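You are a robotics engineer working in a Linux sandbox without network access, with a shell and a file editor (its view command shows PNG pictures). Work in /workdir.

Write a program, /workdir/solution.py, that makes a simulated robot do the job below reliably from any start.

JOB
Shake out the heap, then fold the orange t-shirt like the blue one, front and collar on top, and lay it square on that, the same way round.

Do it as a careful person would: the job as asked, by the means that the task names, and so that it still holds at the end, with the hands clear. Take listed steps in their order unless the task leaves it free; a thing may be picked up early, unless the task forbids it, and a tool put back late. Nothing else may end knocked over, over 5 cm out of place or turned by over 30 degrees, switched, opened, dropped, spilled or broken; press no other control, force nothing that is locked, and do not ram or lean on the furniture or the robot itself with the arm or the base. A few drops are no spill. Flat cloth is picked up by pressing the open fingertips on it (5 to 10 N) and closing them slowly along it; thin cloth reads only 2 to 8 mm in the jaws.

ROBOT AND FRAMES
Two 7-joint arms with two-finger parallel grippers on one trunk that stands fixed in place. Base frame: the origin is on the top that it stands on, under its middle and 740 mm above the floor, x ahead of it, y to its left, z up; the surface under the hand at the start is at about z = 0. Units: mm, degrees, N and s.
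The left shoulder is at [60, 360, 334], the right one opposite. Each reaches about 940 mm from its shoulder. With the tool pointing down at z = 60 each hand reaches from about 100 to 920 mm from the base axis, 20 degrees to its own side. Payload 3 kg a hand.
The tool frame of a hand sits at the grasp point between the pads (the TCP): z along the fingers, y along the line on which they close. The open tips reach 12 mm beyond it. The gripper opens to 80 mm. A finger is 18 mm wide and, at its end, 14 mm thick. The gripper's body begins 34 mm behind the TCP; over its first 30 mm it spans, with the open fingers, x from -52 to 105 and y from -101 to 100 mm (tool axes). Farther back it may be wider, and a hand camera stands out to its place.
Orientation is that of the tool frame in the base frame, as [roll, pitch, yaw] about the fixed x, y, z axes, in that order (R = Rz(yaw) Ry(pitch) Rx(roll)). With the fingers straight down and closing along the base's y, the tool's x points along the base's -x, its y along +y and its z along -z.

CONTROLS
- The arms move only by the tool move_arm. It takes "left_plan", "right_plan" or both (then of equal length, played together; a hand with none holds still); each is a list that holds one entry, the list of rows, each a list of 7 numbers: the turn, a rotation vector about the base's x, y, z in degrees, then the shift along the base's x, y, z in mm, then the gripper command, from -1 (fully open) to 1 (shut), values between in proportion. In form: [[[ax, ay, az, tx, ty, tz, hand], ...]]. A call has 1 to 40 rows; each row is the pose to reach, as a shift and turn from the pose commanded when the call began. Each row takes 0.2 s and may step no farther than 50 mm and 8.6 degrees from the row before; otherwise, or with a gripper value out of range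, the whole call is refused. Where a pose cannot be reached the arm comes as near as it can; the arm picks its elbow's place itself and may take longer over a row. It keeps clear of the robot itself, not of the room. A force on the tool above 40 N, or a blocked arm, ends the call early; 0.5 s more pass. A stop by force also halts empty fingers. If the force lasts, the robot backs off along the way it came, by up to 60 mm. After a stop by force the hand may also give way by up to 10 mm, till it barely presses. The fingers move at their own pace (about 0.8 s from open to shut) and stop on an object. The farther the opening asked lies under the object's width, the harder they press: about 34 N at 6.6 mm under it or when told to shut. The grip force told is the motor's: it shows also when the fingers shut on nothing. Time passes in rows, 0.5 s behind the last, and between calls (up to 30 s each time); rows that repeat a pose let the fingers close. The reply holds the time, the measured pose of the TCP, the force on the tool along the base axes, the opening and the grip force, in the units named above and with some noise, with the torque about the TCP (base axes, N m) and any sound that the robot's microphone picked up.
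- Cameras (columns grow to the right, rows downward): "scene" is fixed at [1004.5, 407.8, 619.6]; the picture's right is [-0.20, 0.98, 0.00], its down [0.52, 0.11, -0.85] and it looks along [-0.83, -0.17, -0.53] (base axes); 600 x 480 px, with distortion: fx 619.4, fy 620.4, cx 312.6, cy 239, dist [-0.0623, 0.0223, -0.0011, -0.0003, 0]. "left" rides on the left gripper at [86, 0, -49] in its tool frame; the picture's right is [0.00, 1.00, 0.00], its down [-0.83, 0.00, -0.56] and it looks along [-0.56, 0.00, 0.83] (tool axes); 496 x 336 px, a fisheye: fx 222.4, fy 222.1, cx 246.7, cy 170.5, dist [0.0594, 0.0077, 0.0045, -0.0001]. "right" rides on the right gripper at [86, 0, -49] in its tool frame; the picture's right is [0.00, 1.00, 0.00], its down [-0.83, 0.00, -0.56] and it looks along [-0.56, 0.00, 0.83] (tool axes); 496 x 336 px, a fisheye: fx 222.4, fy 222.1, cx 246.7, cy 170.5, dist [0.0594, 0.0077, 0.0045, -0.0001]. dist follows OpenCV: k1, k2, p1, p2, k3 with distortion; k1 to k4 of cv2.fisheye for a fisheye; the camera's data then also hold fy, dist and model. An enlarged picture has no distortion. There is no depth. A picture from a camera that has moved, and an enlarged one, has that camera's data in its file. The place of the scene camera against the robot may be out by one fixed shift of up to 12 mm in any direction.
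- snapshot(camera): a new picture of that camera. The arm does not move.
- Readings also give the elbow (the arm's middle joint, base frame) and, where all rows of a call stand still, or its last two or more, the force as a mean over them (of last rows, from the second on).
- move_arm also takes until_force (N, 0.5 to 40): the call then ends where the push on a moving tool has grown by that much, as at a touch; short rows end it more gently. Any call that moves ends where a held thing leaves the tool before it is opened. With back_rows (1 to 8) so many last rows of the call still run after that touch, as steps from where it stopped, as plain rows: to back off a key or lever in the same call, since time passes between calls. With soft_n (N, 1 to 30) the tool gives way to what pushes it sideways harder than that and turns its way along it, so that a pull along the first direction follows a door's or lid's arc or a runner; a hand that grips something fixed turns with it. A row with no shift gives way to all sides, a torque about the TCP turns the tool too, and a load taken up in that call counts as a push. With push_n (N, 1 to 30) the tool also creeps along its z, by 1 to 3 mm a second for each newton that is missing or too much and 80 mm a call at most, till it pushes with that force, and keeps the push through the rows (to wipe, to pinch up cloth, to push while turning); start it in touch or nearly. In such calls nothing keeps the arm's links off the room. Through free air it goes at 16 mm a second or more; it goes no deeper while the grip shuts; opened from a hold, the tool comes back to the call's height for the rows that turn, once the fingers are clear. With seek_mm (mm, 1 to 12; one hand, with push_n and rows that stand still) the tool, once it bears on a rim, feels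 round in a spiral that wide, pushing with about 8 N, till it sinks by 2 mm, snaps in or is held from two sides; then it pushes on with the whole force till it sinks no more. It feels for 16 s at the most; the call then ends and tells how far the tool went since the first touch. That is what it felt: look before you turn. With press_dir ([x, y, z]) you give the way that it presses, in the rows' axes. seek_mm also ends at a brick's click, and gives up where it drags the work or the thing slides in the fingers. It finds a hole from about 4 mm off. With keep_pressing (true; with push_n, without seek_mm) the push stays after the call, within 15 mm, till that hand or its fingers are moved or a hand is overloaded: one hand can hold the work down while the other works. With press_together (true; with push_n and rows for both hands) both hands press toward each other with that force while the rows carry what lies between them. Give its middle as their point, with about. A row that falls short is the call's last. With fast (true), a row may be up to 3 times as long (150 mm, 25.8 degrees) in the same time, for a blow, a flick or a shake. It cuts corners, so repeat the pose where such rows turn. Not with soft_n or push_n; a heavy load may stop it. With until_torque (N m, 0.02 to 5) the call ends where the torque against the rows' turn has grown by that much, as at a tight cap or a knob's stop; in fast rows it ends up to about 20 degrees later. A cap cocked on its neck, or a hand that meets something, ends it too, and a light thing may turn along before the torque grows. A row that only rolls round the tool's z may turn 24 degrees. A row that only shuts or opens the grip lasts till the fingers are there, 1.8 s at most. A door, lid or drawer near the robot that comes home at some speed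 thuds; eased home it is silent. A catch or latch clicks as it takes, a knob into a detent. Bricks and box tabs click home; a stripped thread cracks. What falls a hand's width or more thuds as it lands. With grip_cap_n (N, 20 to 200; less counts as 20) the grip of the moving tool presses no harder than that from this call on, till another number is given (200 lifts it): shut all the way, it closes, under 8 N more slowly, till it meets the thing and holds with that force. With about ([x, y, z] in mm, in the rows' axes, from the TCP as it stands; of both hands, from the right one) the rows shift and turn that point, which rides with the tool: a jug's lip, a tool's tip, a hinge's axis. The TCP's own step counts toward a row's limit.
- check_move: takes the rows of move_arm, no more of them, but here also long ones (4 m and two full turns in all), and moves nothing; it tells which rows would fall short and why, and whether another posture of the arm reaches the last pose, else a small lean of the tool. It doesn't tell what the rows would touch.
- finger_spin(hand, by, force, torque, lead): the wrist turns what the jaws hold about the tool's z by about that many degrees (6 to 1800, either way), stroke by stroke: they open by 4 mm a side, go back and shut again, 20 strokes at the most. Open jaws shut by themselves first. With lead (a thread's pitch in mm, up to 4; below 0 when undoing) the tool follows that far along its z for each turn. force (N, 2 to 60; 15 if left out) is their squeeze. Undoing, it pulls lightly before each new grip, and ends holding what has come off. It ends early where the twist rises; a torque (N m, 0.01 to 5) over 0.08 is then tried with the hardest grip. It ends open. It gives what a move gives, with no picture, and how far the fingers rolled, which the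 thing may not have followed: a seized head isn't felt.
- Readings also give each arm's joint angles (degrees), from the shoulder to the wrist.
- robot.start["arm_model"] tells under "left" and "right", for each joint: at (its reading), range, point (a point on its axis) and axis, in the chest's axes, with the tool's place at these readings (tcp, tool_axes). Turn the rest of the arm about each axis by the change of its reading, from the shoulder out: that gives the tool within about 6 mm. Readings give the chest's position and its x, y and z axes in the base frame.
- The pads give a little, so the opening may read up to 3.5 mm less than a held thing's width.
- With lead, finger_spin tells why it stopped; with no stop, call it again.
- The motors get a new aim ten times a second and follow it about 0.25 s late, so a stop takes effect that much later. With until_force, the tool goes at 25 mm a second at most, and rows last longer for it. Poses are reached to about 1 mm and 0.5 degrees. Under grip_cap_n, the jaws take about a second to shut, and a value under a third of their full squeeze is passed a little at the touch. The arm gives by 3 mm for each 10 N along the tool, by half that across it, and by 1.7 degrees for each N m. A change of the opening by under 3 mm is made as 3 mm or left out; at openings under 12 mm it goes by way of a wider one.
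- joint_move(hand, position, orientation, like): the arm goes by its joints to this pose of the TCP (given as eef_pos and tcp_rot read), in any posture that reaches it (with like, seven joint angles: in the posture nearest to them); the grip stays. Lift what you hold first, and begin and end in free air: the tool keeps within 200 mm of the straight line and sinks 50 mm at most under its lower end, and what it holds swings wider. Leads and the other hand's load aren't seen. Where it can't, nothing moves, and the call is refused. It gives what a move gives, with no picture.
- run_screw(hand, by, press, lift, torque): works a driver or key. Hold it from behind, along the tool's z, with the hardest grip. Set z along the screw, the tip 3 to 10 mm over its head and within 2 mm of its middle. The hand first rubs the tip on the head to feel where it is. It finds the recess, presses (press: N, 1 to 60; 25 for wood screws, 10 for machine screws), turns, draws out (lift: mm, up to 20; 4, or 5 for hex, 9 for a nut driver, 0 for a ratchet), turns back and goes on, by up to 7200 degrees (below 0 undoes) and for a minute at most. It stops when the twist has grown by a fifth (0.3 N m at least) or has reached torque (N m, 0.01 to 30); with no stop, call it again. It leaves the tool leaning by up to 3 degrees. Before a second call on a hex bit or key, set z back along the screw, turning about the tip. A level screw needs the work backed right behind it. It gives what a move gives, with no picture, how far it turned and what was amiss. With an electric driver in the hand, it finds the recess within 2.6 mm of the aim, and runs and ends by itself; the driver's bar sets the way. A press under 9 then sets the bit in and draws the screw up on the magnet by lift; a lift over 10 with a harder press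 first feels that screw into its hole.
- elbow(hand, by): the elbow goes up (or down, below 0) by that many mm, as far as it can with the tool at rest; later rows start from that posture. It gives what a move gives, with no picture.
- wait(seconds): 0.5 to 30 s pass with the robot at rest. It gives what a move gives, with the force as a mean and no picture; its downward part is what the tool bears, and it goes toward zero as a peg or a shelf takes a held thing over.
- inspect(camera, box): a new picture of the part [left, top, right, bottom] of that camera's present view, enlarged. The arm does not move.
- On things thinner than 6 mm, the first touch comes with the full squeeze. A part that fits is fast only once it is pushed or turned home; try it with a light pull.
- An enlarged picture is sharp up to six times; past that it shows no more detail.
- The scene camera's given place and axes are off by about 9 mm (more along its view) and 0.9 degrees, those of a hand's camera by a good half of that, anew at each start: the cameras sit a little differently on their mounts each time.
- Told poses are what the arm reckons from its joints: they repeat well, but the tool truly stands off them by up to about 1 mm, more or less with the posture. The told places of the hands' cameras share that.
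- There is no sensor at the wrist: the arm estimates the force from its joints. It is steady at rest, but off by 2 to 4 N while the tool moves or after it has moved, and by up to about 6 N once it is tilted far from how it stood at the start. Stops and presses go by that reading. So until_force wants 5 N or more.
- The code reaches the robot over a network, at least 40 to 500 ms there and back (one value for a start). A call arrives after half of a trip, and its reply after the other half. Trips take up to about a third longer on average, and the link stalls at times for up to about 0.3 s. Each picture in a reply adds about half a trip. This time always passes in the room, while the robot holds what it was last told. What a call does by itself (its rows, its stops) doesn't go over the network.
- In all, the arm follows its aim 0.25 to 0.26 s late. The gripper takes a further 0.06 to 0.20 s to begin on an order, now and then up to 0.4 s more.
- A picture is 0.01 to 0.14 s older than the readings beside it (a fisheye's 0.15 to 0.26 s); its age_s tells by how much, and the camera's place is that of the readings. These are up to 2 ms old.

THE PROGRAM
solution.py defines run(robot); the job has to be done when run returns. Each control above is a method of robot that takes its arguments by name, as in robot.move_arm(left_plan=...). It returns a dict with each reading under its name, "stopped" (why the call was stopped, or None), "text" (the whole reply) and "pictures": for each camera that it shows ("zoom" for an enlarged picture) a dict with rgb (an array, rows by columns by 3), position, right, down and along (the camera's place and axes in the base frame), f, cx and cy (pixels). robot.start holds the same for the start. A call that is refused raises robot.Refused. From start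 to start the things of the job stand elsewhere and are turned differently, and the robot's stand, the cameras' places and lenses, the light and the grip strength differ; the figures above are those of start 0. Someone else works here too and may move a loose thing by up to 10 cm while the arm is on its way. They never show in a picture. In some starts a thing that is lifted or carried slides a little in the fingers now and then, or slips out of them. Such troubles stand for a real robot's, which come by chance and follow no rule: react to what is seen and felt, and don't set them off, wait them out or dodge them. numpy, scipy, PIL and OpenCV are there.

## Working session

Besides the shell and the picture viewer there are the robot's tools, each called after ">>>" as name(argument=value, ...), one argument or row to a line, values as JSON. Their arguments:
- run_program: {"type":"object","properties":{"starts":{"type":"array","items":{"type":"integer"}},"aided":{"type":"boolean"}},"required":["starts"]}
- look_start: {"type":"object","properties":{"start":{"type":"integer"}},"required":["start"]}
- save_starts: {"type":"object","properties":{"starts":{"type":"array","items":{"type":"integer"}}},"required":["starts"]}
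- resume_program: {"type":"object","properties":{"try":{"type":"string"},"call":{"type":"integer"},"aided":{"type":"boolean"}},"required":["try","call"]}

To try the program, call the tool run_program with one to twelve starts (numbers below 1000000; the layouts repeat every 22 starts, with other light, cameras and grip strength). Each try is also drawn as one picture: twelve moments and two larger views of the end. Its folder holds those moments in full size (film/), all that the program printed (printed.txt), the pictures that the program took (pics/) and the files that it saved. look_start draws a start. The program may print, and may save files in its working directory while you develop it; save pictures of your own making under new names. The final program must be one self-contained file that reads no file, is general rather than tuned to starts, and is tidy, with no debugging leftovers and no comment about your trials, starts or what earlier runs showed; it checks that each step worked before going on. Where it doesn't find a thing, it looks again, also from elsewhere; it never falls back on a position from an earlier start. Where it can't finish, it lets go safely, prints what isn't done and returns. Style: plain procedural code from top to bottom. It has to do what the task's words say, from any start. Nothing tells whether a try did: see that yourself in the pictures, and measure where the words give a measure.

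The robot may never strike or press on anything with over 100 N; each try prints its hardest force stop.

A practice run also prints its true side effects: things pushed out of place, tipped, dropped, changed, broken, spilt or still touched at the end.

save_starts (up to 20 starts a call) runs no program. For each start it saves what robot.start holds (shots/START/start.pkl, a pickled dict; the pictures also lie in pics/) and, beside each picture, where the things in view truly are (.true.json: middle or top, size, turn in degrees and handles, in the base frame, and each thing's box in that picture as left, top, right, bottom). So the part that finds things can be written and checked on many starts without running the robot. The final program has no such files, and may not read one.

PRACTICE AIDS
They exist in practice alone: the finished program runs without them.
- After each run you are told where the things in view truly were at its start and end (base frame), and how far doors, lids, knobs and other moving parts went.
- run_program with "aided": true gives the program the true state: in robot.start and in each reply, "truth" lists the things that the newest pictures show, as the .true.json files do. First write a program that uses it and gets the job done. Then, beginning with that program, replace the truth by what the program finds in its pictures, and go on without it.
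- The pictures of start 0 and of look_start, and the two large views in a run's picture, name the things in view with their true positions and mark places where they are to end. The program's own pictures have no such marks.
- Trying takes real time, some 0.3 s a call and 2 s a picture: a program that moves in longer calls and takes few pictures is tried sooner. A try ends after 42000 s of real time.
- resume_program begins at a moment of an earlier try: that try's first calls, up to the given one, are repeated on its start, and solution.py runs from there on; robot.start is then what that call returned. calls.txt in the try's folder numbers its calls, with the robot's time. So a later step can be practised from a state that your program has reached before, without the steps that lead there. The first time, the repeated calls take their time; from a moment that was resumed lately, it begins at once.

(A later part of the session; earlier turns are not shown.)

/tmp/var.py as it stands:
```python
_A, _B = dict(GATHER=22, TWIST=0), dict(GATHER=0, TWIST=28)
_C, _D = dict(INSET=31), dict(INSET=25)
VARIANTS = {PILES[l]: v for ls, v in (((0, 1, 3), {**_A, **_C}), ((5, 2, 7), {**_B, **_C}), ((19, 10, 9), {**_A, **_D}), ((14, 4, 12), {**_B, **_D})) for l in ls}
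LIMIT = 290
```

```bash
cd /workdir; cat dev/parts/4_cloth* dev/parts/5_spread*
```

```text
# ---------------------------------------------------------------- handling cloth

def holding(hands, middle, z, angle, span=0, roll=10):
    """Poses of shut hands that stand span apart along angle, with their cameras outward.

    The wrists of hands that are close together roll apart, unless the arm is bent too sharply for that.
    """
    poses = {}
    for h in hands:
        outward = SIDE[h] * heading(angle)
        p = middle + outward * span / 2
        lean = (len(hands) == 2) * (np.asarray(span) < 200) * np.clip((abs(p - SHOULDER[h]) + z - 390) / 8, 0, roll)
        poses[h] = pose(p, np.maximum(z, height(p, 5) + 22), angle - 90 - 90 * SIDE[h], outward * lean)
    return poses


def descent(h, grip, opening, inward, levels):
    """Poses so far above a pinch, with the jaws open and the finger on the inward side over the grip."""
    p = flat(grip) - inward * opening / 2
    lean = lean_of(leaned(h, pose(p, PINCH_Z, grip[..., 3], lean_of(grip))))
    z = PINCH_Z + 0.15 * abs(lean) + scene["pile_top"] * (off_pile(p) < -5)
    return pose(p[..., None], z[..., None] + levels, grip[..., 3:4], lean[..., None], opening)


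def pinch_room(grips, opening, inward=0):
    return room({h: descent(h, grip, opening, inward, [135, 60, 0]) for h, grip in grips.items()}).min(-1)


def holds(h, least=0.7):
    return h in shut_hands() and least < now["reply"][h + "_opening"]


def check_hold(hands):
    for h in hands:
        if not holds(h):
            raise RuntimeError(f"the {h} hand holds no cloth")


def pinch(grips, opening, inward=0, least=1.5):
    """Presses the open fingertips on the cloth and shuts them slowly; the one on the inward side stands still."""
    above = {h: descent(h, grip, opening, inward, [135, 42]) for h, grip in grips.items()}
    middle = np.mean([flat(p) for p in [*grips.values(), *(now[h] for h in shut_hands())]])
    aside = {h: unit(flat(grip) - middle) * over(150 - abs(flat(grip) - middle)) for h, grip in grips.items()}
    if pinch_room(grips, opening, inward) < -8:
        raise RuntimeError("no room for the pinch")
    travel({h: way[0] + pose(aside[h], 0, 0) for h, way in above.items()})
    go(above, 100)
    gaps = np.r_[np.linspace(opening, 12, 5), 0, 0]
    for h, grip in grips.items():
        on_pile = above[h][1, 2] > 80
        way = descent(h, grip, opening, inward, [25, 20, 15, 10, 6, 4, 2] + [0, -2, -4] * int(on_pile))
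        for deeper in (0, 0.6, 1.2):
            go({h: way}, may_stop=True, anyway=True, until_force=9 if on_pile else 12)
            z = max(way[-1, 2] - 2, now["reply"][h + "_eef_pos"][2] - 2.2) - deeper
            go({h: pose(flat(grip) - inward * gaps / 2, z + (gaps == 0), grip[3], lean_of(way[-1]), gaps)}, may_stop=True, anyway=True)
            if holds(h, least) or z > way[6, 2] + 14:
                break
            go({h: pose(flat(now[h]), now[h][2] + np.array([4, 4, 4]), grip[3], lean_of(now[h]), opening)}, anyway=True)
    check_hold(grips)


def let_go(hands, toward, opening, stroke=0, climb=0):
    """Opens with one finger standing still, strokes the cloth's edge flat and rises."""
    shifts = toward * (opening * np.array([0.25] + [0.5] * 6) + stroke * np.array([0, 0, 0, 0.5, 1, 1, 1]))
    rises = np.array([0, 0, 0, climb / 2, climb, 50, 110])
    gaps = opening * np.array([0.5] + [1] * 6)
    keep = [0, 1, 2, 3, 4, 5, 6] if stroke > 20 else [0, 1, 2, 4, 5, 6] if stroke else [0, 1, 2, 5, 6]
    go({h: pose(flat(now[h]) + shifts, now[h][2] + rises, now[h][3], lean_of(now[h]), gaps)[keep] for h in hands}, anyway=True)


def rise(h):
    """Lifts an open hand off the cloth, away from the other hand and the trunk."""
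    aside = np.r_[0, 70 * heading(np.arange(0, 360, 45))]
    ways = pose(flat(now[h]) + np.outer(aside, [0, 1]), now[h][2] + np.array([45, 120]), now[h][3], lean_of(now[h]), 34)
    go({h: ways[np.argmax(np.minimum(room({h: ways[:, 1]}, now), 70) - abs(aside) / 10)]}, 70, anyway=True)


def set_down(hands):
    """Lowers what these hands hold, opens them and lifts them clear."""
    ways = {}
    for h in hands:
        low = min(now[h][2], height(flat(now[h])) + 45)
        lean = unit(lean_of(now[h])) * min(abs(lean_of(now[h])), 12) * (abs(flat(now["left"] - now["right"])) < 200)
        ways[h] = pose(flat(now[h]), low, now[h][3], lean, np.array([0, 34, 34, 34]))
    if ways:
        if room(rows_through(ways, 45), now).min() < 0:
            travel({})
        go(ways, anyway=True)
    for h in ways:
        rise(h)


def lift(goals, speed):
    """Peels the held shirt off what it lies on and takes it to these poses. It must not drag over the pile."""
    start, end = (np.mean([flat(poses[h]) for h in goals]) for poses in (now, goals))
    along, choices = scene["shirt"] - start, []
    for peel in (1.2, 0.8, 0.4, 0) if off_pile(start + along * np.arange(3)).min() < -10 else (0.4, 0):
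        middle = start + peel * along * np.array([0.2, 0.75, 1, 0.5, 0]) + (end - start) * np.array([0, 0, 0, 0.5, 1])
        for share in np.array([[0, 0.1, 0.4, 0.7, 1], [0.2, 0.7, 1, 1, 1]]):
            ways = {}
            for h, goal in goals.items():
                first, last = flat(now[h]) - start + 1e-6, flat(goal) - end + 1e-6
                ways[h] = now[h] + np.outer(share, goal - now[h])
                z = now[h][2] + (goal[2] - now[h][2]) * np.array([0.15, 0.5, 1, 1, 1])
                ways[h][:, :3] = in_space(middle + first * (last / first) ** share, z)
            choices.append((min(room(rows_through(ways, speed), now)[1:].min(), -2), ways))
    go(max(choices, key=lambda c: c[0])[1], speed)
    check_hold(goals)


def recover(keep_hold):
    """After a hitch: opens the hands and lifts them clear. One that holds the shirt up may keep it."""
    now["reply"] = now["robot"].wait(seconds=0.5)
    take_bearings(HANDS)
    keeper = [h for h in HANDS if keep_hold and holds(h) and now[h][2] > 120][:1]
    holders = [] if keeper else list(filter(holds, HANDS))
    for h in HANDS:
        try:
            if h in keeper:
                scene["shirt"] = flat(now[h])
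            elif h not in holders and (now[h][6] == 0 or now[h][2] < 120):
                go({h: pose(flat(now[h]), now[h][2] + np.zeros(3), now[h][3], lean_of(now[h]), 34)}, anyway=True)
                rise(h)
            if h == HANDS[-1]:
                set_down(holders)
        except (RuntimeError, now["robot"].Refused) as hitch:
            print("while letting go:", hitch)


# ---------------------------------------------------------------- choosing places

def awkward(h, p):
    """How hard it is for this hand to work at p."""
    reach = abs(p - SHOULDER[h])
    cramped = over(310 - reach) + 2 * over(280 - reach) + 3 * over(260 - abs(p - SHOULDER[OTHER[h]]))
    return cramped + over(reach - 680) + over(170 - np.real(p))


def pair_cost(frame, spot):
    """How hard it is to work with the left hand at this spot of the frame and the right one opposite."""
    askew = abs(np.angle(frame[1], deg=True))
    return awkward("left", place(frame, spot)) + awkward("right", place(frame, np.conj(spot))) + askew / 4


def crowding(frame, half, mind_pile=True):
    """The cost of a cloth of this half outline reaching onto the pile, against the arms or over the table's edge."""
    free = [-outside(scene["table"], GRID) - 5] + [abs(GRID - s) - 105 for s in SHOULDER.values()]
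    free += [off_pile(GRID) - 15] * mind_pile
    rim = even_outline(mirrored(half))[0]
    points = place((frame[0][:, None], frame[1][:, None]), np.r_[rim[::4], (rim[::12] + rim.mean()) / 2, rim.mean()])
    depth = over(-value_at(np.min(free, 0), points)).max(1)
    return 5 * depth + depth**2 / 4


def spots(xs, ys, angles, lengths=0):
    """Every combination of a place, a direction and a length."""
    return [a.ravel() for a in np.meshgrid(xs[:, None] + 1j * ys, heading(angles), lengths)]


def cheapest(cost, margin):
    """The index of the cheapest candidate that leaves the arms room (margin gives that)."""
    for chunk in np.argsort(cost)[:1600].reshape(-1, 40):
        spare = margin(chunk)
        if spare.max() > 6:
            return chunk[np.argmin(cost[chunk] + over(20 - spare) + 1e4 * (spare <= 6))]
    raise RuntimeError("no room to lay the shirt")


# ---------------------------------------------------------------- shaking out

def shake_and_lay(hands, frame, laid, cost, drop, span=0, halt=999):
    """Lifts the held shirt, shakes it and lays its free end out flat; the hands keep their hold.

    The cheapest of the candidates is taken and given back: frame is where the free end comes to lie,
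    pointing away from the hands, laid is how far they have room to draw back and drop how high they begin.
    """
    def way(k):
        away, far = frame[1][k, None], laid[k, None]
        back = np.minimum(far, [-20, -65, 25, -20, 5, 110, halt, 999])
        z = (drop + 0 * laid)[k, None] - back + [95, 95, 95, 50, 0, 0, 0, 0]
        z[..., -1] = 30 if halt < 999 else 45
        spans = span - over(span - HEM_SPAN) * np.array([0, 0, 0, 0, 0, 0.7, 1, 1])
        angle = pair_angle(away * (1j if len(hands) == 2 else -SIDE[hands[0]]))
        return holding(hands, frame[0][k, None] - away * back, z, angle, spans)

    k = cheapest(cost, lambda k: (room(way(k), PARK) + [0, 10, 10, 0, 0, 0, 0, 0]).min(-1))
    ways = way(k)
    scene["lay"] = None, None
    travel({})
    lift({h: p[0] for h, p in ways.items()}, 90)
    go({h: p[[2, 1] * 3 + [0] * 5] for h, p in ways.items()}, 135)
    go({h: p[3:-1] for h, p in ways.items()})
    scene["shirt"] = frame[0][k] - frame[1][k] * min(laid[k], 300) / 2
    check_hold(hands)
    return (frame[0][k], frame[1][k]), laid[k]


def lay_in_line(h):
    """Lays the shirt that hangs from this hand in a line, with its lowest tip toward the other hand."""
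    end, away, laid = spots(np.arange(160, 401, 20), SIDE[h] * np.arange(20, 261, 20),
                            -90 * SIDE[h] + np.arange(-45, 46, 7.5), 270)
    frame = (end + away * laid, away)
    cost = crowding(frame, [100 + 70j, -300 + 70j]) / 2 + 2 * awkward(OTHER[h], place(frame, 66)) + awkward(h, end) / 2
    cost += abs(frame[0] - 280 + 50j * SIDE[h]) / 3
    return shake_and_lay([h], frame, laid, cost, TIP_DROP)[0]


def toward_trunk(lengths, aside):
    """Candidates for a lay with both hands that ends before the trunk: frames, lengths and costs."""
    end, away, laid = spots(np.arange(110, 321, 15), np.arange(-aside, aside + 1, 15), np.arange(-45, 46, 7.5), lengths)
    return (end + away * laid, away), laid, lengths.max() - laid + 0.15 * pair_cost((end, away), 130j)


def look_ahead(lay, laid):
    """What the two hands that hold the shirt see of its laid end, each on its side; the strip between is filled in."""
    q = local(lay, GRID)
    grid = place(lay, q.real + 1j * np.where(q.imag > 0, 1, -1) * np.maximum(abs(q.imag), 45))
    left, right = (from_above(corrected(p), height(grid) + 4, grid) for p in snap(HANDS))
    colours = np.where(q.imag[..., None] > 0, left, right)
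    colours[q.real < 25 - laid] = np.nan
    return find_shirt(colours)


def lay_by_tips():
    """Lays out what hangs below the two held tips; gives the frame of that and what the hands see of it."""
    frame, laid, cost = toward_trunk(np.array([150]), 90)
    cost += crowding(frame, [-20, 16 + 100j, 16 + 150j, -90 + 170j, -190 + 170j]) + pair_cost(frame, -30 + 128j)
    cost += 2 * abs(np.angle(frame[1], deg=True)) + abs(frame[0].imag) / 2
    span = np.clip(length(now["left"][:3] - now["right"][:3])[0], 200, 320)
    lay, laid = shake_and_lay(HANDS, frame, laid, cost, TIPS_DROP, span)
    return lay, look_ahead(lay, laid)


def hem_lays():
    """Candidates for a lay by the hem: frames, lengths, costs and drops. If need be, the chest lies on the pile."""
    frame, laid, cost = toward_trunk(np.arange(HEM_ROOM - 135, HEM_ROOM + 1, 15), 150)
    half = [-55, 8 + 72j, -35 + 195j, -90 + 230j, -170 + 195j, -250 + 145j]
    cost += pair_cost(frame, -45 + 72j)
    for pinched, weight in ((-102 + 160j, 1), (-102 - 160j, 1), (55 - laid + 105j, 0.1), (55 - laid - 105j, 0.1)):
        cost += weight * np.minimum(*(awkward(h, place(frame, pinched)) for h in HANDS))
    beside = crowding(frame, half) + 1.3 * over(30 - off_pile(frame[0]))
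    upon = crowding(frame, half, False) + PILE_COST
    for side in (1j, -1j):
        shoulder, sleeve = (off_pile(place(frame, PILE_SLIDE + spot)) for spot in (-41 + 72 * side, -100 + 125 * side))
        upon += 2 * over(22 + shoulder) + 0.4 * over(34 + shoulder) + 2 * over(26 - sleeve)
    return frame, laid, cost + np.minimum(beside, upon), HEM_DROP + scene["pile_top"] * (upon < beside)


def lay_by_hem(grips, inward):
    """Takes the hem's corners and lays the whole shirt out with its collar away from the robot."""
    pinch(grips, 28, inward)
    lay, laid = shake_and_lay(HANDS, *hem_lays(), HEM_SPAN, 220)
    taut = HEM_DROP - 22 - 0.7 * height(place(lay, -35), 5)
    back = min(laid - 12, taut)
    ends = holding(HANDS, place(lay, -np.array([back, laid])), 30, pair_angle(1j * lay[1]), HEM_SPAN)
    for h, (end, last) in ends.items():
        lean = lean_of(leaned(h, last))
        ends[h] = pose(flat(end), 20 + 0.42 * abs(lean), end[3], lean)
    go(ends)
    let_go(HANDS, -lay[1], 24, min(laid - 12 - back, 48))
    scene["lay"] = "by the hem", lay


def best_grip(h, spot, inward):
    """A grip for this spot, across the inward direction if there is room for that, and its margin."""
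    grips = holding([h], spot, 0, GRIP_ANGLES)
    spare = pinch_room(grips, 40)
    k = np.argmax(np.minimum(spare, 20) - abs(GRIP_ANGLES - 90) / 30 + 5 * abs((heading(GRIP_ANGLES) / inward).real))
    return {h: grips[h][k]}, spare[k]


def take(hands, spot, inward):
    """Pinches this spot with the first of these hands that has room; gives that hand."""
    for h in hands:
        grip, spare = best_grip(h, spot, inward)
        if spare > 0:
            pinch(grip, 40)
            return h
    raise RuntimeError("the shirt is out of reach")


def just_inside(shirt, tip):
    """A spot on the cloth just inside this point of its outline, and the direction that leads there."""
    inward = unit(GRID[shirt["mask"] & (abs(GRID - tip) < 45)].mean() - tip)
    return tip + 24 * inward, inward


def outermost(shirt, frame, around, outward, within):
    """The outline's outermost point near this place of the frame."""
    points = local(frame, shirt["edge"][0])
    return shirt["edge"][0][np.argmax((points / outward).real - 100 * over(abs(points - around) - within))]


def best_fit(shirt, model, directions):
    frame = fits(shirt["edge"], model, directions, 1)[0]
    return matched(shirt["edge"], model, frame).mean(), frame


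def face_up(shirt, around):
    return np.sum(abs(shirt["print"] - around) < 70) * CELL**2 > 600


def edge_along(shirt, frame, start, direction):
    """How far the cloth reaches from a point of the frame in this direction."""
    steps = np.arange(0, 260.0)
    on_cloth = value_at(shirt["mask"], place(frame, start + direction * steps))
    return steps[on_cloth.argmin()]


def pair_grips(shirt, frame, asides, inset):
    """Grips for both hands at these places across the frame, just inside the far edge, and their inward direction."""
    left, right = (place(frame, 1j * s - 70 - inset + edge_along(shirt, frame, 1j * s - 70, 1)) for s in asides)
    return holding(HANDS, (left + right) / 2, 0, pair_angle(left - right), abs(left - right)), 1j * unit(left - right)


def hem_fit(shirt, lay):
    return best_fit(shirt, pattern(HEM), lay[1] * heading(np.arange(-36, 37, 3)))


def flat_hem(shirt, lay):
    """The grips for the hem's corners and their inward direction, if the hem lies flat there; else None."""
    share, frame = hem_fit(shirt, lay)
    if share < 0.8 or area(shirt["mask"]) < 39000:
        return None
    asides = [side * (np.clip(edge_along(shirt, frame, -24, 1j * side), 125, 160) - 18) for side in (1, -1)]
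    grips, inward = pair_grips(shirt, frame, asides, 32)
    return (grips, inward) if pinch_room(grips, 28, inward) > -3 else None


def nearest_first(spot):
    return sorted(HANDS, key=lambda h: awkward(h, spot) + abs(spot - SHOULDER[h]) / 20)


def take_tip(shirt, merit):
    """Takes the shirt by the point of its outline with the most merit, if that is a sound place to pinch."""
    points, normals = shirt["edge"]
    inside = points - 24 * normals
    unsound = over(outside(scene["table"], points) + 30) + 3 * over(40 - abs(off_pile(inside) - 5))
    unsound += np.minimum(*(awkward(h, inside) for h in HANDS))
    luck = now["dice"].uniform(0, 1 + 40 * scene["hitches"], len(points))
    spot, inward = just_inside(shirt, points[np.argmax(merit - unsound + luck)])
    take(nearest_first(spot), spot, inward)


def take_sleeve(shirt, frame, crosswise):
    """Takes the shirt that lies in this frame by a sleeve. Taken crosswise, it will come to lie the other side up."""
    choices = []
    for h in HANDS:
        side = 1j * SIDE[h] * (-1 if crosswise else 1)
        spot, inward = just_inside(shirt, outermost(shirt, frame, -120 + 185 * side, side, 70))
        choices.append((min(best_grip(h, spot, inward)[1], 20) + abs(local(frame, spot).imag) / 5, h, spot, inward))
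    _, h, spot, inward = max(choices, key=lambda c: c[0])
    take([h], spot, inward)


def pass_on(h):
    """Lays out the shirt that hangs from this hand and takes its lowest tip. If both then hold a tip, goes on with both."""
    line = lay_in_line(h)
    shirt = glance(line[0])
    if shirt is None:
        raise RuntimeError("the shirt is out of sight")
    tip = outermost(shirt, line, -80, 1, 220)
    spot, inward = just_inside(shirt, tip)
    if local(line, tip).real > -15 and best_grip(OTHER[h], spot, inward)[1] > 0:
        return spread(take([OTHER[h]], spot, inward))
    set_down([h])
    take(nearest_first(spot), spot, inward)


def spread(newest):
    """Trades the two held tips for the corners that hang lowest, till the hem lies flat before the hands."""
    for trades in range(4):
        lay, shirt = lay_by_tips()
        if shirt is None:
            break
        if hem_fit(shirt, lay)[0] > 0.75:
            set_down(HANDS)
            return scene.update(lay=("by two tips", lay))
        points = local(lay, shirt["edge"][0])
        corner = np.argmax(points.real + 0.55 * abs(points.imag) - 9 * over(-105 - points.real))
        h = HANDS[int(points[corner].imag < 0)]
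        spot, inward = just_inside(shirt, shirt["edge"][0][corner])
        if trades == 3 or best_grip(h, spot, inward)[1] <= 0:
            break
        set_down([h])
        newest = take([h], spot, inward)
    set_down([OTHER[newest]])
```

```bash
cd /workdir; cat dev/parts/6_fold*; cat dev/hooks.py; cat dev/once.py dev/var.py; cat build.sh
```

```text
# ---------------------------------------------------------------- folding

def widths(shirt, frame, places=(-60, -90, -120)):
    """How far the cloth reaches to the left and to the right at these places of its length."""
    return np.array([[edge_along(shirt, frame, t, 1j * side) for t in places] for side in (1, -1)])


def top_of(shirt, lay):
    """The frame of a shirt that was laid by its hem, and whether it lies flat."""
    model = pattern(TOP + [-165 + 170j, -175 + 143j, -330 + 143j])
    model = part_of(model, (abs(model[0].imag) < 110) | (model[0].real < -180))
    _, frame = best_fit(shirt, model, lay[1] * heading(np.arange(-6, 7, 2)))
    shoulders = matched(shirt["edge"], model, frame)[model[0].real > -58].mean()
    return frame, shoulders > 0.55 and widths(shirt, frame)[:, 1:].min() > 110


def fold_side(shirt, frame, side, along, line, least):
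    """Pinches the shirt's edge and turns it over onto the back, so that it folds at about this line.

    The pinch is set down no nearer to the middle than least. Where the hands have no room, it moves along the edge.
    """
    inward, sweep = -1j * side * frame[1], np.linspace(0, np.pi, 7)[1:]
    choices = [(-1e9, -1e9)]
    for ahead in (0, -12, -24, -36) if along > -140 else (0, 12, 24, 40, 60):
        edge = min(edge_along(shirt, frame, along + ahead, 1j * side), 200)
        start = place(frame, along + ahead + 1j * side * (edge - 32))
        for askew in (0, 15, 30, 50) if edge > line + 10 else ():
            goal = place(frame, along + min(ahead, 1.4 * ahead) + askew + 1j * side * max(2 * line - edge - 10, least))
            p = start + (goal - start) * (1 - np.cos(sweep)) / 2
            z = np.interp(sweep, [0, np.pi], [height(start, 5) + 18, height(goal) + 30]) + min(0.55 * abs(goal - start), 60) * np.sin(sweep)
            for h in HANDS:
                for angle in pair_angle(inward * np.array([1j, -1j])):
                    grips, way = holding([h], start, 0, angle), holding([h], p, z, angle)
                    spare = min(pinch_room(grips, 28, inward), room(way).min(), 20)
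                    effort = abs(angle - 90) / 50 + awkward(h, start) / 20 + abs(start - SHOULDER[h]) / 100
                    choices.append((spare - 5 * over(-spare) - effort - 0.6 * abs(ahead) - 0.4 * askew, spare, grips, way))
    best = max(choices, key=lambda c: c[0])
    if best[1] < -5:
        raise RuntimeError("the shirt's side is out of reach")
    grips, way = best[2:]
    pinch(grips, 28, inward)
    go(way)
    check_hold(grips)
    let_go(grips, inward, 30, 8, 15)


def s_way(frame, base, span):
    """The hands' way that lays the hanging shirt in this frame: hem first, then the chest back over it."""
    along = np.array([52, 52, -46, -114, -142, -112, -42, 12, 44])
    z = np.array([405, 365, 295, 210, 165, 180, 160, 108, LAST_Z])
    origin, direction = np.asarray(frame[0])[..., None], np.asarray(frame[1])[..., None]
    spans = np.maximum(span + np.array([0, 0, 0, 0, 0, 3, 6, 10, 10]), 124)
    return holding(HANDS, origin + direction * along, z + base, pair_angle(direction / 1j), spans, 15)


def free_spot(span):
    """A frame on the bare table where the folded shirt can be laid and be fetched by one hand."""
    spot, direction, _ = spots(np.arange(200, 601, 20), np.arange(-400, 401, 20), 180 + np.arange(-45, 46, 15))
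    carrier = min(HANDS, key=lambda h: abs(scene["pile"][0] - SHOULDER[h]))
    frame = (spot, direction)
    cost = crowding(frame, [130 + 110j, -130 + 110j]) + 2 * awkward(carrier, place(frame, -60))
    cost += sum(pair_cost((spot, -direction), t + 72j) for t in (140, -110)) + abs(direction - scene["pile"][1]) * 20
    k = cheapest(cost, lambda k: room(s_way((spot[k], direction[k]), 0, span)).min(-1))
    return spot[k], direction[k]


def fold_in_half(shirt, frame):
    """Lifts the shirt by its shoulders and lays it folded on the pile, or beside it if both hands cannot get there."""
    asides = []
    for side, width in zip((1, -1), np.clip(widths(shirt, frame, (-50, -65)).mean(1), 78, 98)):
        tried = np.arange(width - 15, 60, -2)
        brink = over(21 - abs(off_pile(place(frame, -41 + 1j * side * tried)) - 5))
        asides.append(side * tried[np.argmax(tried - 5 * brink)])
    grips, inward = pair_grips(shirt, frame, asides, INSET)
    span = abs(flat(grips["left"] - grips["right"]))
    spot = None if room(s_way(scene["pile"], scene["pile_top"], span)).min() > 2 else free_spot(span)
    base = 0 if spot else scene["pile_top"]
    pinch(grips, 28, inward)
    scene["lay"] = None, None
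    lift({h: way[0] for h, way in s_way(spot or scene["pile"], base, span).items()}, 45)
    follow_pile([corrected(p) for p in snap(HANDS)])
    target = spot or scene["pile"]
    scene["shirt"] = target[0]
    go(s_way(target, base, span))
    check_hold(HANDS)
    let_go(HANDS, target[1], 24, 18 + INSET)
    scene["lay"] = "folded", None


def fold(shirt, frame):
    """Does the next fold of the shirt that lies face down in this frame. False if it no longer lends itself to that."""
    collar = pattern(TOP)
    in_place = matched(shirt["edge"], collar, frame)[abs(collar[0].imag) < 70].mean() > 0.4
    upper, lower = np.arange(-60, -131, -10), np.arange(-170, -150 - edge_along(shirt, frame, -150, -1), -5)
    sleeves, hem = widths(shirt, frame, upper), widths(shirt, frame, lower)
    scene["folds"] += 1
    if not in_place or sleeves.min() < 62 or lower.size < 4 or scene["folds"] > 6:
        return False
    limit = FOLD_LINE + 8 + 4 * scene["folds"]
    if sleeves.max() > limit + 20:
        steps = [(side, np.clip(upper[reach.argmax()] - 8, -100, -78), FOLD_LINE, 8)
                 for side, reach in zip((1, -1), sleeves) if reach.max() > limit + 20]
    elif hem.max() > limit - 4:
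        steps = [(side, lower[reach.argmax()] + 8, FOLD_LINE - 8, 22) for side, reach in zip((1, -1), hem) if reach.max() > limit - 4]
    else:
        steps = [(side, upper[reach.argmax()], FOLD_LINE, 8) for side, reach in zip((1, -1), sleeves) if reach.max() > limit]
    for step in steps:
        fold_side(shirt, frame, *step)
    if not steps:
        fold_in_half(shirt, frame)
    return True


def folded_frame(shirt):
    """The frame of the shirt if it lies neatly folded, front up, else None."""
    if not face_up(shirt, shirt["middle"]) or not 0.7 < area(shirt["mask"]) / 32000 < 1.4:
        return None
    points = shirt["edge"][0]
    turn = heading(cv2.minAreaRect(np.c_[points.real, points.imag].astype("f4"))[2]) * 1j ** np.arange(4)
    direction = turn[np.argmax(((shirt["middle"] - shirt["print"].mean()) / turn).real)]
    q = points / direction
    low, high = (np.percentile(q.real, k) + 1j * np.percentile(q.imag, k) for k in (2, 98))
    frame, size = ((low + high) / 2 * direction, direction), high - low
    filled = area(shirt["mask"]) / (size.real * size.imag)
    print_at = local(frame, shirt["print"].mean())
    neat = abs(size.real - 192) < 22 and abs(size.imag - 172) < 22 and filled > 0.85 and abs(print_at.imag) < 22
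    return frame if neat else None


def off_target(frame):
    """How far the folded shirt's corners are from where they belong."""
    corners = np.array([95 + 84j, 95 - 84j, -95 + 84j, -95 - 84j])
    miss = local(scene["pile"], place(frame, corners)) - corners
    return max(abs(miss.real).max(), abs(miss.imag).max())


def carry(shirt, frame):
    """Takes the folded shirt by the middle of its fold and lays it on the pile, collar end first."""
    start = place(frame, 46 - edge_along(shirt, frame, 0, -1))
    goal, direction = scene["pile"]
    p = np.r_[start + frame[1] * np.array([16, 76, 76]), goal + direction * np.array([95, 85, 10, -52])]
    z = np.r_[height(start) + np.array([90, 200, 240]), scene["pile_top"] + np.array([225, 160, 95, 27])]
    choices = []
    for h in HANDS:
        for first in pair_angle(frame[1] * np.array([1j, -1j])):
            for full_turn in (-360, 0, 360):
                turn = np.angle(direction / frame[1], deg=True) + full_turn
                grips = holding([h], start, 0, first)
                way = holding([h], p, z, first + turn * np.array([0, 0, 0, 1, 1, 1, 1]))
                spare = min(pinch_room(grips, 44, frame[1]), room(way).min(), 30)
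                choices.append((spare - abs(turn) / 50, grips, way))
    spare, grips, way = max(choices, key=lambda c: c[0])
    if spare < -8:
        raise RuntimeError("the pile is out of reach")
    pinch(grips, 44, frame[1], 4)
    go(way)
    check_hold(grips)
    scene["shirt"] = goal
    let_go(grips, -direction, 44)


# ---------------------------------------------------------------- the job

def advance():
    """Does the next step: with the shirt in a hand, or else after a look at it. True once it lies folded on the pile."""
    if shut_hands():
        return pass_on(shut_hands()[0])
    shirt = look() if scene["shirt"] is not None else None
    if shirt is None:
        scene["shirt"] = survey(now["dice"].uniform(-12, 12) if "camera_error" in scene else 0)
        return False
    how, frame = scene["lay"] if scene["hitches"] < 3 else (None, None)
    if how == "by two tips" and (grips := flat_hem(shirt, frame)):
        return lay_by_hem(*grips)
    if how == "by the hem":
        frame, lies_flat = top_of(shirt, frame)
        if face_up(shirt, place(frame, -145)) or not lies_flat:
            return take_sleeve(shirt, frame, face_up(shirt, place(frame, -145)))
        how = "face down"
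        scene.update(lay=(how, frame), folds=0)
    if how == "face down" and fold(shirt, frame):
        return False
    if how == "folded" and (frame := folded_frame(shirt)):
        return off_target(frame) < 20 or carry(shirt, frame)
    take_tip(shirt, abs(shirt["edge"][0] - shirt["middle"]))


def run(robot):
    scene.clear()
    scene.update(shirt=None, lay=(None, None), hitches=0)
    now.clear()
    now.update(robot=robot, reply=robot.start, dice=np.random.default_rng(0))
    take_bearings(HANDS)
    for _ in range(ROUNDS):
        try:
            if advance():
                print("The orange t-shirt lies folded on the blue one.")
                return
            scene["hitches"] = 0
        except (RuntimeError, robot.Refused) as hitch:
            print("step broken off:", hitch)
            scene["hitches"] += 1
            recover(scene["hitches"] < 2)
            if scene["hitches"] > 7:
                break
    recover(False)
    print("Not done: the orange t-shirt does not lie neatly folded on the blue one.")


# ======== dev hooks
import os, time, pickle, traceback
_T0 = time.time(); _N = [0]
_MOCK = os.environ.get("MOCKDIR")
LIMIT = float(os.environ.get("LIMIT", 420))
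def say(*a):
    with open("log.txt", "a") as f: f.write(" ".join(map(str, a)) + "\n")
print = say
def _c(p): return f"({p.real:.0f},{p.imag:.0f})"
def _f(fr): return _c(fr[0]) + f"@{np.angle(fr[1], deg=True):.0f}"
def _t(): return f"t={now['reply']['time']:.0f} c={_V.get('calls')}"
def _wrap(name, after=None, before=None):
    f = globals()[name]
    def g(*a, **k):
        if before: before(*a, **k)
        r = f(*a, **k)
        if after: after(r, *a, **k)
        return r
    globals()[name] = g
_V = {"tag": "start"}
def _tag(t): return lambda *a, **k: _V.update(tag=t)
def _save():
    if "im" in _V: cv2.imwrite(_V["name"], _V["im"][::-1, ::-1, ::-1])
def _px(p): q = (np.asarray(p) - _V["o"]) / 1.5; return np.stack([q.imag, q.real], -1).round().astype("i4")
def _dots(P, c):
    for q in _px(P): cv2.circle(_V["im"], tuple(map(int, q)), 0, c)
def _truth(key):
    return [t for t in _V.get("truth") or [] if key in t["name"]]
def _after_follow(r, pics):
    _V["pic"] = pics[0]
    if len(pics) > 1: say("   hang", _true_in((np.mean([flat(now[h]) for h in HANDS]), 1j * unit(flat(now["left"]) - flat(now["right"])))))
    if abs(_V.get("pile", 0) - scene["pile"][0]) > 4: say("   pile", _f(scene["pile"]), [(t["centre"], t.get("yaw")) for t in _truth("blue") + _truth("yellow")]); _V["pile"] = scene["pile"][0]
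_wrap("follow_pile", _after_follow)
def _marks(sh):
    if sh: _dots(sh["edge"][0], (0, 255, 0))
    _dots(even_outline(place(scene["pile"], mirrored(FOLDED)))[0][::2], (255, 255, 255))
    if "last" in _V: _dots(place(_V["last"], np.r_[np.arange(-60, 61, 6) * 1j, -np.arange(0, 90, 6)]), (120, 120, 255))
    for t in _truth("orange"):
        if "own_corners" in t:
            for k, q in enumerate(_px(flat(np.array(t["own_corners"] + [t["neck"]])))): cv2.putText(_V["im"], "o", (int(q[0]) - 4, int(q[1]) + 3), 0, 0.45, [(255, 0, 255), (255, 0, 255), (0, 0, 0), (0, 0, 0), (255, 255, 255)][k], 1)
    _save()
    if abs(_V.get("blue", 0) - (b := sum(flat(np.array(t["centre"])) for t in _truth("blue")))) > 3 and b: _V["blue"] = b; say("   blue at", _c(b), [t.get("yaw") for t in _truth("blue")])
def _after_look(sh, p, z=0):
    _N[0] += 1
    c = sh["middle"] if sh else p
    _V["o"] = c - 300 - 300j; g = _V["o"] + 1.5 * (np.arange(400)[:, None] + 1j * np.arange(400))
    _V["im"] = np.clip(np.exp(np.nan_to_num(from_above(_V["pic"], height(g) + 4, g))) * 1.4, 0, 255).astype("u1")
    _V["name"] = f"v_{_N[0]:02d}.png"
    pickle.dump({"pic": _V["pic"], "scene": dict(scene), "truth": _V.get("truth"), "last": _V.get("last"), "now": {h: now[h] for h in HANDS}}, open(f"s_{_N[0]:02d}.pkl", "wb"))
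    _marks(sh)
    say(f"L{_N[0]} {_t()} real={time.time()-_T0:.0f} step={_V['tag']}", sh and f"mid {_c(sh['middle'])} area {area(sh['mask'])/1000:.0f} print {len(sh['print'])*CELL**2:.0f} whole {sh['whole']} held {shut_hands()}")
_wrap("glance", _after_look)
def _after_fit(r, sh, model, dirs):
    if r[0] > 0.62: _dots(place(r[1], model[0]), (80, 200, 255)); _save()
    say(f"   fit {len(model[0])} {r[0]:.2f} {_f(r[1])}")
_wrap("best_fit", _after_fit)
_wrap("top_of", lambda r, sh, lay: say("   top", _f((local(lay, r[0][0]), r[0][1] / lay[1])), r[1], widths(sh, r[0]).astype(int).tolist()))
def _before_pinch(grips, opening, inward=0, least=0):
    if "im" in _V:
        for h, g in grips.items():
            d = 1j * heading(g[3]) * opening / 2; m = flat(g) - inward * opening / 2
            cv2.line(_V["im"], *[tuple(map(int, q)) for q in _px([m - d, m + d])], (255, 255, 0) if h == "left" else (0, 255, 255), 2)
        _save()
    _V["tries"] = []
def _hands(hs): return " ".join(f"{h[0]}{now[h][:6].round().astype(int).tolist()} op {now['reply'][h+'_opening']}" for h in hs)
_wrap("pinch", lambda r, grips, *a, **k: say("   pinch", _t(), _hands(grips), *_V["tries"]), _before_pinch)
def _after_go(r, ways, speed=45, may_stop=False, **k):
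    R = now["reply"]
    if may_stop:
        h = list(ways)[0]; _V["tries"].append(f"[z{R[h+'_eef_pos'][2]} F{R[h+'_wrist_force'][2]:.0f}{' STOP' if R['stopped'] else ''}" if k else f"{R[h+'_opening']}{' STOP' if R['stopped'] else ''}]")
    for h in ways:
        if not _MOCK:
            e = np.linalg.norm(arm_balls(h, now[h])[0][len(HAND_BALLS)] - R[h + "_elbow"])
            if e > 130 and abs(e - _V.get("e", 0)) > 30: _V["e"] = e; say("   elbow off", h, round(e), now[h].round().tolist(), R[h + "_joint angles"])
            q5 = R[h + "_joint angles"][4]
            if abs(q5) > 50 and abs(q5 - _V.get("q5" + h, 0)) > 25: _V["q5" + h] = q5; say("   wrist off", h, now[h].round().tolist(), R[h + "_joint angles"])
_wrap("go", _after_go)
def _after_lay(r, hands, frame, laid, cost, drop, span=0, halt=999):
    _V["last"] = r[0]; _V["tag"] = "hem" if halt < 999 else "line" if len(hands) == 1 else "tips"
    say("   laid", _V["tag"], _f(r[0]), r[1], f"span {span:.0f} off pile {off_pile(r[0][0]):.0f}", _t(), _hands(hands))
def _after_tips(r):
    lay, sh = r
    _N[0] += 1
    _V["o"] = place(lay, -70) - 300 - 300j; g = _V["o"] + 1.5 * (np.arange(400)[:, None] + 1j * np.arange(400))
    a, b = (from_above(corrected(p), height(g) + 4, g) for p in _V["snap"])
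    _V["im"] = np.clip(np.exp(np.nan_to_num(np.where(local(lay, g)[..., None].imag > 0, a, b))) * 1.4, 0, 255).astype("u1")
    _V["name"] = f"v_{_N[0]:02d}.png"
    pickle.dump({"pics": _V["snap"], "scene": dict(scene), "frame": lay, "truth": _V.get("truth"), "now": {h: now[h] for h in HANDS}}, open(f"m_{_N[0]:02d}.pkl", "wb"))
    _marks(sh)
    say(f"L{_N[0]} {_t()} real={time.time()-_T0:.0f} step=held", sh and f"area {area(sh['mask'])/1000:.0f} print {len(sh['print'])*CELL**2:.0f}", _true_in(lay))
_wrap("snap", lambda r, hs: _V.update(snap=r))
_wrap("flat_hem", lambda r, *a: r and say("   flat hem")); _wrap("take_sleeve", None, lambda sh, fr, c: say("   sleeve, crosswise", c))
_wrap("shake_and_lay", _after_lay)
_wrap("fold_side", None, lambda sh, fr, side, along, *a: _V.update(tag="sleeve" if along > -140 else "corner")); _wrap("fold_in_half", None, _tag("folded")); _wrap("carry", None, _tag("carried"))
def _shot(tag):
    if _MOCK or not _V.get("film"): return
    p = np.mean([now[h][:3] for h in shut_hands()], 0) - [0, 0, 120] if shut_hands() else in_space(scene["shirt"], 40)
    c = _V["scenecam"]; x, y, d = (p - c["position"]) @ camera_axes(c); r = min(c["f"] * (200 if shut_hands() else 160) / abs(d), 299)
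    u, v = np.clip(c["cx"] + c["f"] * x / d, r, 600 - r), np.clip(c["cy"] + c["f"] * y / d, min(r, 240), 480 - min(r, 240))
    try: z = now["robot"].inspect(camera="scene", box=[max(0, int(u - r)), max(0, int(v - r)), min(600, int(u + r)), min(480, int(v + r))])["pictures"]["zoom"]["rgb"]
    except now["robot"].Refused: return
    _V["k"] = _V.get("k", 0) + 1; cv2.imwrite(f"x_{_V['k']:02d}{tag}.png", z[..., ::-1])
_wrap("lift", lambda *a: _V["tag"] == "folded" and _shot("hang"))
_wrap("let_go", lambda *a: _V["tag"] in ("folded", "carried") and _shot("done"), lambda *a: _V["tag"] in ("folded", "carried") and _shot("laid"))
_wrap("let_go", None, lambda hs, *a, **k: say("   release", _t(), _hands(hs)))
_wrap("recover", None, lambda k: say("   recover", _t(), _hands(HANDS), _V.get("tries", "")) or _V.update(tag=_V["tag"].rstrip("X") + "X"))
_wrap("survey", lambda r, *a: say("survey", _t(), r, "pile" in scene and (_f(scene["pile"]), round(scene["pile_top"]), scene["table"][1].round().tolist(), scene["camera_error"].round(1).tolist())))
def _true_in(fr):
    return [np.round(np.c_[local(fr, flat(P)).real, local(fr, flat(P)).imag, P[:, 2]]).astype(int).tolist() for P in [np.array(t["own_corners"] + [t["neck"], t["centre"]]) for t in _truth("orange") if "own_corners" in t]]
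def _shape_in(fr):
    return [(np.round(np.c_[local(fr, flat(P)).real, local(fr, flat(P)).imag, P[:, 2]]).astype(int).tolist(), t["top_z"], t["lies_open"]) for t in _truth("orange") for P in [np.array(t["corners"])]]
_wrap("fold", None, lambda sh, fr: say("   widths", widths(sh, fr, range(-60, -361, -30)).astype(int).tolist(), _true_in(fr)))
def _after_folded(r, sh):
    q = local(r or scene["pile"], sh["edge"][0])
    say("   folded", r and (_f((local(scene["pile"], r[0]), r[1] / scene["pile"][1])), round(off_target(r))), "size", round(np.ptp(q.real)), round(np.ptp(q.imag)))
    say("   true", _true_in(r if r and abs(r[0] - scene["pile"][0]) > 100 else scene["pile"]), [(t["centre"], t.get("yaw")) for t in _truth("blue")], _f(scene["pile"]))
    say("   shape", _shape_in(r if r and abs(r[0] - scene["pile"][0]) > 100 else scene["pile"]))
    if not _MOCK:
        z = now["robot"].inspect(camera=_V["pic"]["hand"], box=[178, 60, 318, 200])["pictures"]["zoom"]["rgb"]
        cv2.imwrite(f"z_{_N[0]:02d}.png", z[..., ::-1])
_wrap("folded_frame", _after_folded)
def _before_adv():
    if now["reply"]["time"] - now["robot"].start["time"] > LIMIT + 140 * (scene["lay"][0] in ("by the hem", "face down", "folded")): raise SystemExit
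_wrap("advance", None, _before_adv)
_run = run
class _Spy:
    def __init__(s, r): s.r = r; s.start = r.start; s.Refused = r.Refused; _V["calls"] = 0
    def __getattr__(s, name):
        def f(**k):
            try: out = getattr(s.r, name)(**k)
            except s.Refused as e: say("   REFUSED", name, str(e)[:160], k.get("position", "")); raise
            _V["calls"] += 1
            if "short" in out.get("text", ""): say("   TEXT", out["text"][max(0, out["text"].index("short") - 60):][:260].replace("\n", " "))
            if name == "snapshot": _V["truth"] = out.get("truth")
            return out
        return f
def run(robot):
    if "scene" in robot.start.get("pictures", {}): _V["scenecam"] = robot.start["pictures"]["scene"]; _V["film"] = True
    try: _run(_Spy(robot))
    except SystemExit: say("time limit")
    except Exception: say(traceback.format_exc()[-900:])
    say("end", _t(), f"real={time.time()-_T0:.0f}")
_go = go
def go(*a, **k):
    try: return _go(*a, **k)
    except RuntimeError as e:
        if "no room" in str(e):
            hs, m = now["m"][0]; i, j = np.unravel_index(m.argmin(), m.shape)
            say("   NOROOM", (["arms"] + [h + x for h in hs for x in ("near", "far", "twist", "wristpole", "trunk", "pile")])[i], round(m.min()), f"row {j}/{m.shape[1]}", [f.name for f in traceback.extract_stack() if f.name not in ("g", "go")][-3:])
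        raise
_wrap("lay_by_tips", _after_tips)
# practice only: stop after so many folds
FOLDS_WANTED = 1
_wrap("fold_in_half", lambda *a: _V.update(folds=_V.get("folds", 0) + 1))
def _enough(*a):
    if _V.get("folds", 0) >= FOLDS_WANTED: raise SystemExit
_wrap("take_tip", None, _enough)
def _variant(r, *a):
    v = {"LAST_Z": 34 if int(abs(scene["pile"][0]) * 1000) % 2 else 40}
    globals().update(v); say("   variant", v)
_wrap("survey", _variant)
#!/bin/bash
cd /workdir; cat dev/parts/[1-6]_*.py > dev/core.py
sed 's/^    return np.min(np.broadcast_arrays(\*margins), 0)/    now["m"] = [now.get("m", [0])[-1], (list(poses), np.array(np.broadcast_arrays(*margins)))]; return np.min(np.broadcast_arrays(*margins), 0)/' dev/core.py | cat - dev/hooks.py "$@" > solution.py; python3 -m py_compile solution.py && wc -l dev/core.py
```

```bash
cd /workdir; ls runs | tail -15; cat fold.py; cat hang.py; python3 fold.py 040 1126,1132,1139 300
```

```text
039_start1112
039_start1114
039_start1119
040_start1122
040_start1123
040_start1124
040_start1125
040_start1126
040_start1129
040_start1132
040_start1133
040_start1134
040_start1136
040_start1139
040_start1141
# fold.py <try> [starts] : per start: hem lay, after sleeves, hang, laid, done(z zoom)
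from lib0 import *
import sys,glob,re,os
T=sys.argv[1]; S=sys.argv[2].split(',') if len(sys.argv)>2 and sys.argv[2] else None; N=int(sys.argv[3]) if len(sys.argv)>3 else 270
ims=[]
def tile(f,tag,crop=0):
    o=np.zeros((N,N,3),'u1')
    if f and os.path.exists(f):
        i=np.array(Image.open(f).convert('RGB'))
        if crop: i=i[crop:-crop,crop:-crop]
        k=N/max(i.shape[:2]); i=cv2.resize(i,None,fx=k,fy=k,interpolation=cv2.INTER_AREA if k<1 else cv2.INTER_CUBIC); o[:i.shape[0],:i.shape[1]]=i[:N,:N]
    ims.append(cv2.putText(o,tag,(3,14),0,.5,(255,255,0),1))
for d in sorted(glob.glob(f'runs/{T}_*')):
    s=d.split('start')[-1]
    if S and s not in S: continue
    L=[(int(a),b) for a,b in re.findall(r'^L(\d+) .*step=(\w+)',open(d+'/log.txt').read(),re.M)]
    for j,(n,st) in enumerate(L):
        if st=='folded' and L[j-1][1]!='folded':
            h=max(m for m,t in L[:j] if t=='hem') if any(t=='hem' for m,t in L[:j]) else 1
            k=sum(1 for i in range(j) if L[i][1]=='folded' and L[i-1][1]!='folded')
            tile(f'{d}/v_{h:02d}.png',f'{s} L{h}',40); tile(f'{d}/v_{n-1:02d}.png',f'L{n-1}',40)
            for w in ('hang','laid'):
                x=sorted(glob.glob(f'{d}/x_*{w}.png')); tile(x[k] if len(x)>k else None,w)
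            tile(f'{d}/z_{n:02d}.png',f'L{n}')
grid(ims,5)
# hang.py <try> [starts]: scene zoom + both held cameras at the hang
from lib0 import *
import sys,glob,re,json,os
T=sys.argv[1]; S=sys.argv[2].split(',') if len(sys.argv)>2 else None; ims=[]
for d in sorted(glob.glob(f'runs/{T}_*')):
    s=d.split('start')[-1]; x=sorted(glob.glob(d+'/x_*hang.png'))
    if not x or S and s not in S: continue
    P=sorted(glob.glob(d+'/pics/*.png')); k=[i for i,p in enumerate(P) if 'zoom' in p][0]
    for f in [x[0]]+P[k+1:k+3]:
        i=np.array(Image.open(f).convert('RGB'))
        if 'hang' not in f: i=i[:300,98:398]
        ims.append(cv2.putText(cv2.resize(i,(300,300),interpolation=cv2.INTER_AREA),s+' '+os.path.basename(f)[:-4],(3,14),0,.5,(255,255,0),1))
grid(ims,6)
```

```bash
cd /workdir; python3 fold.py 040 "" 250
```

```text
(no output)
```

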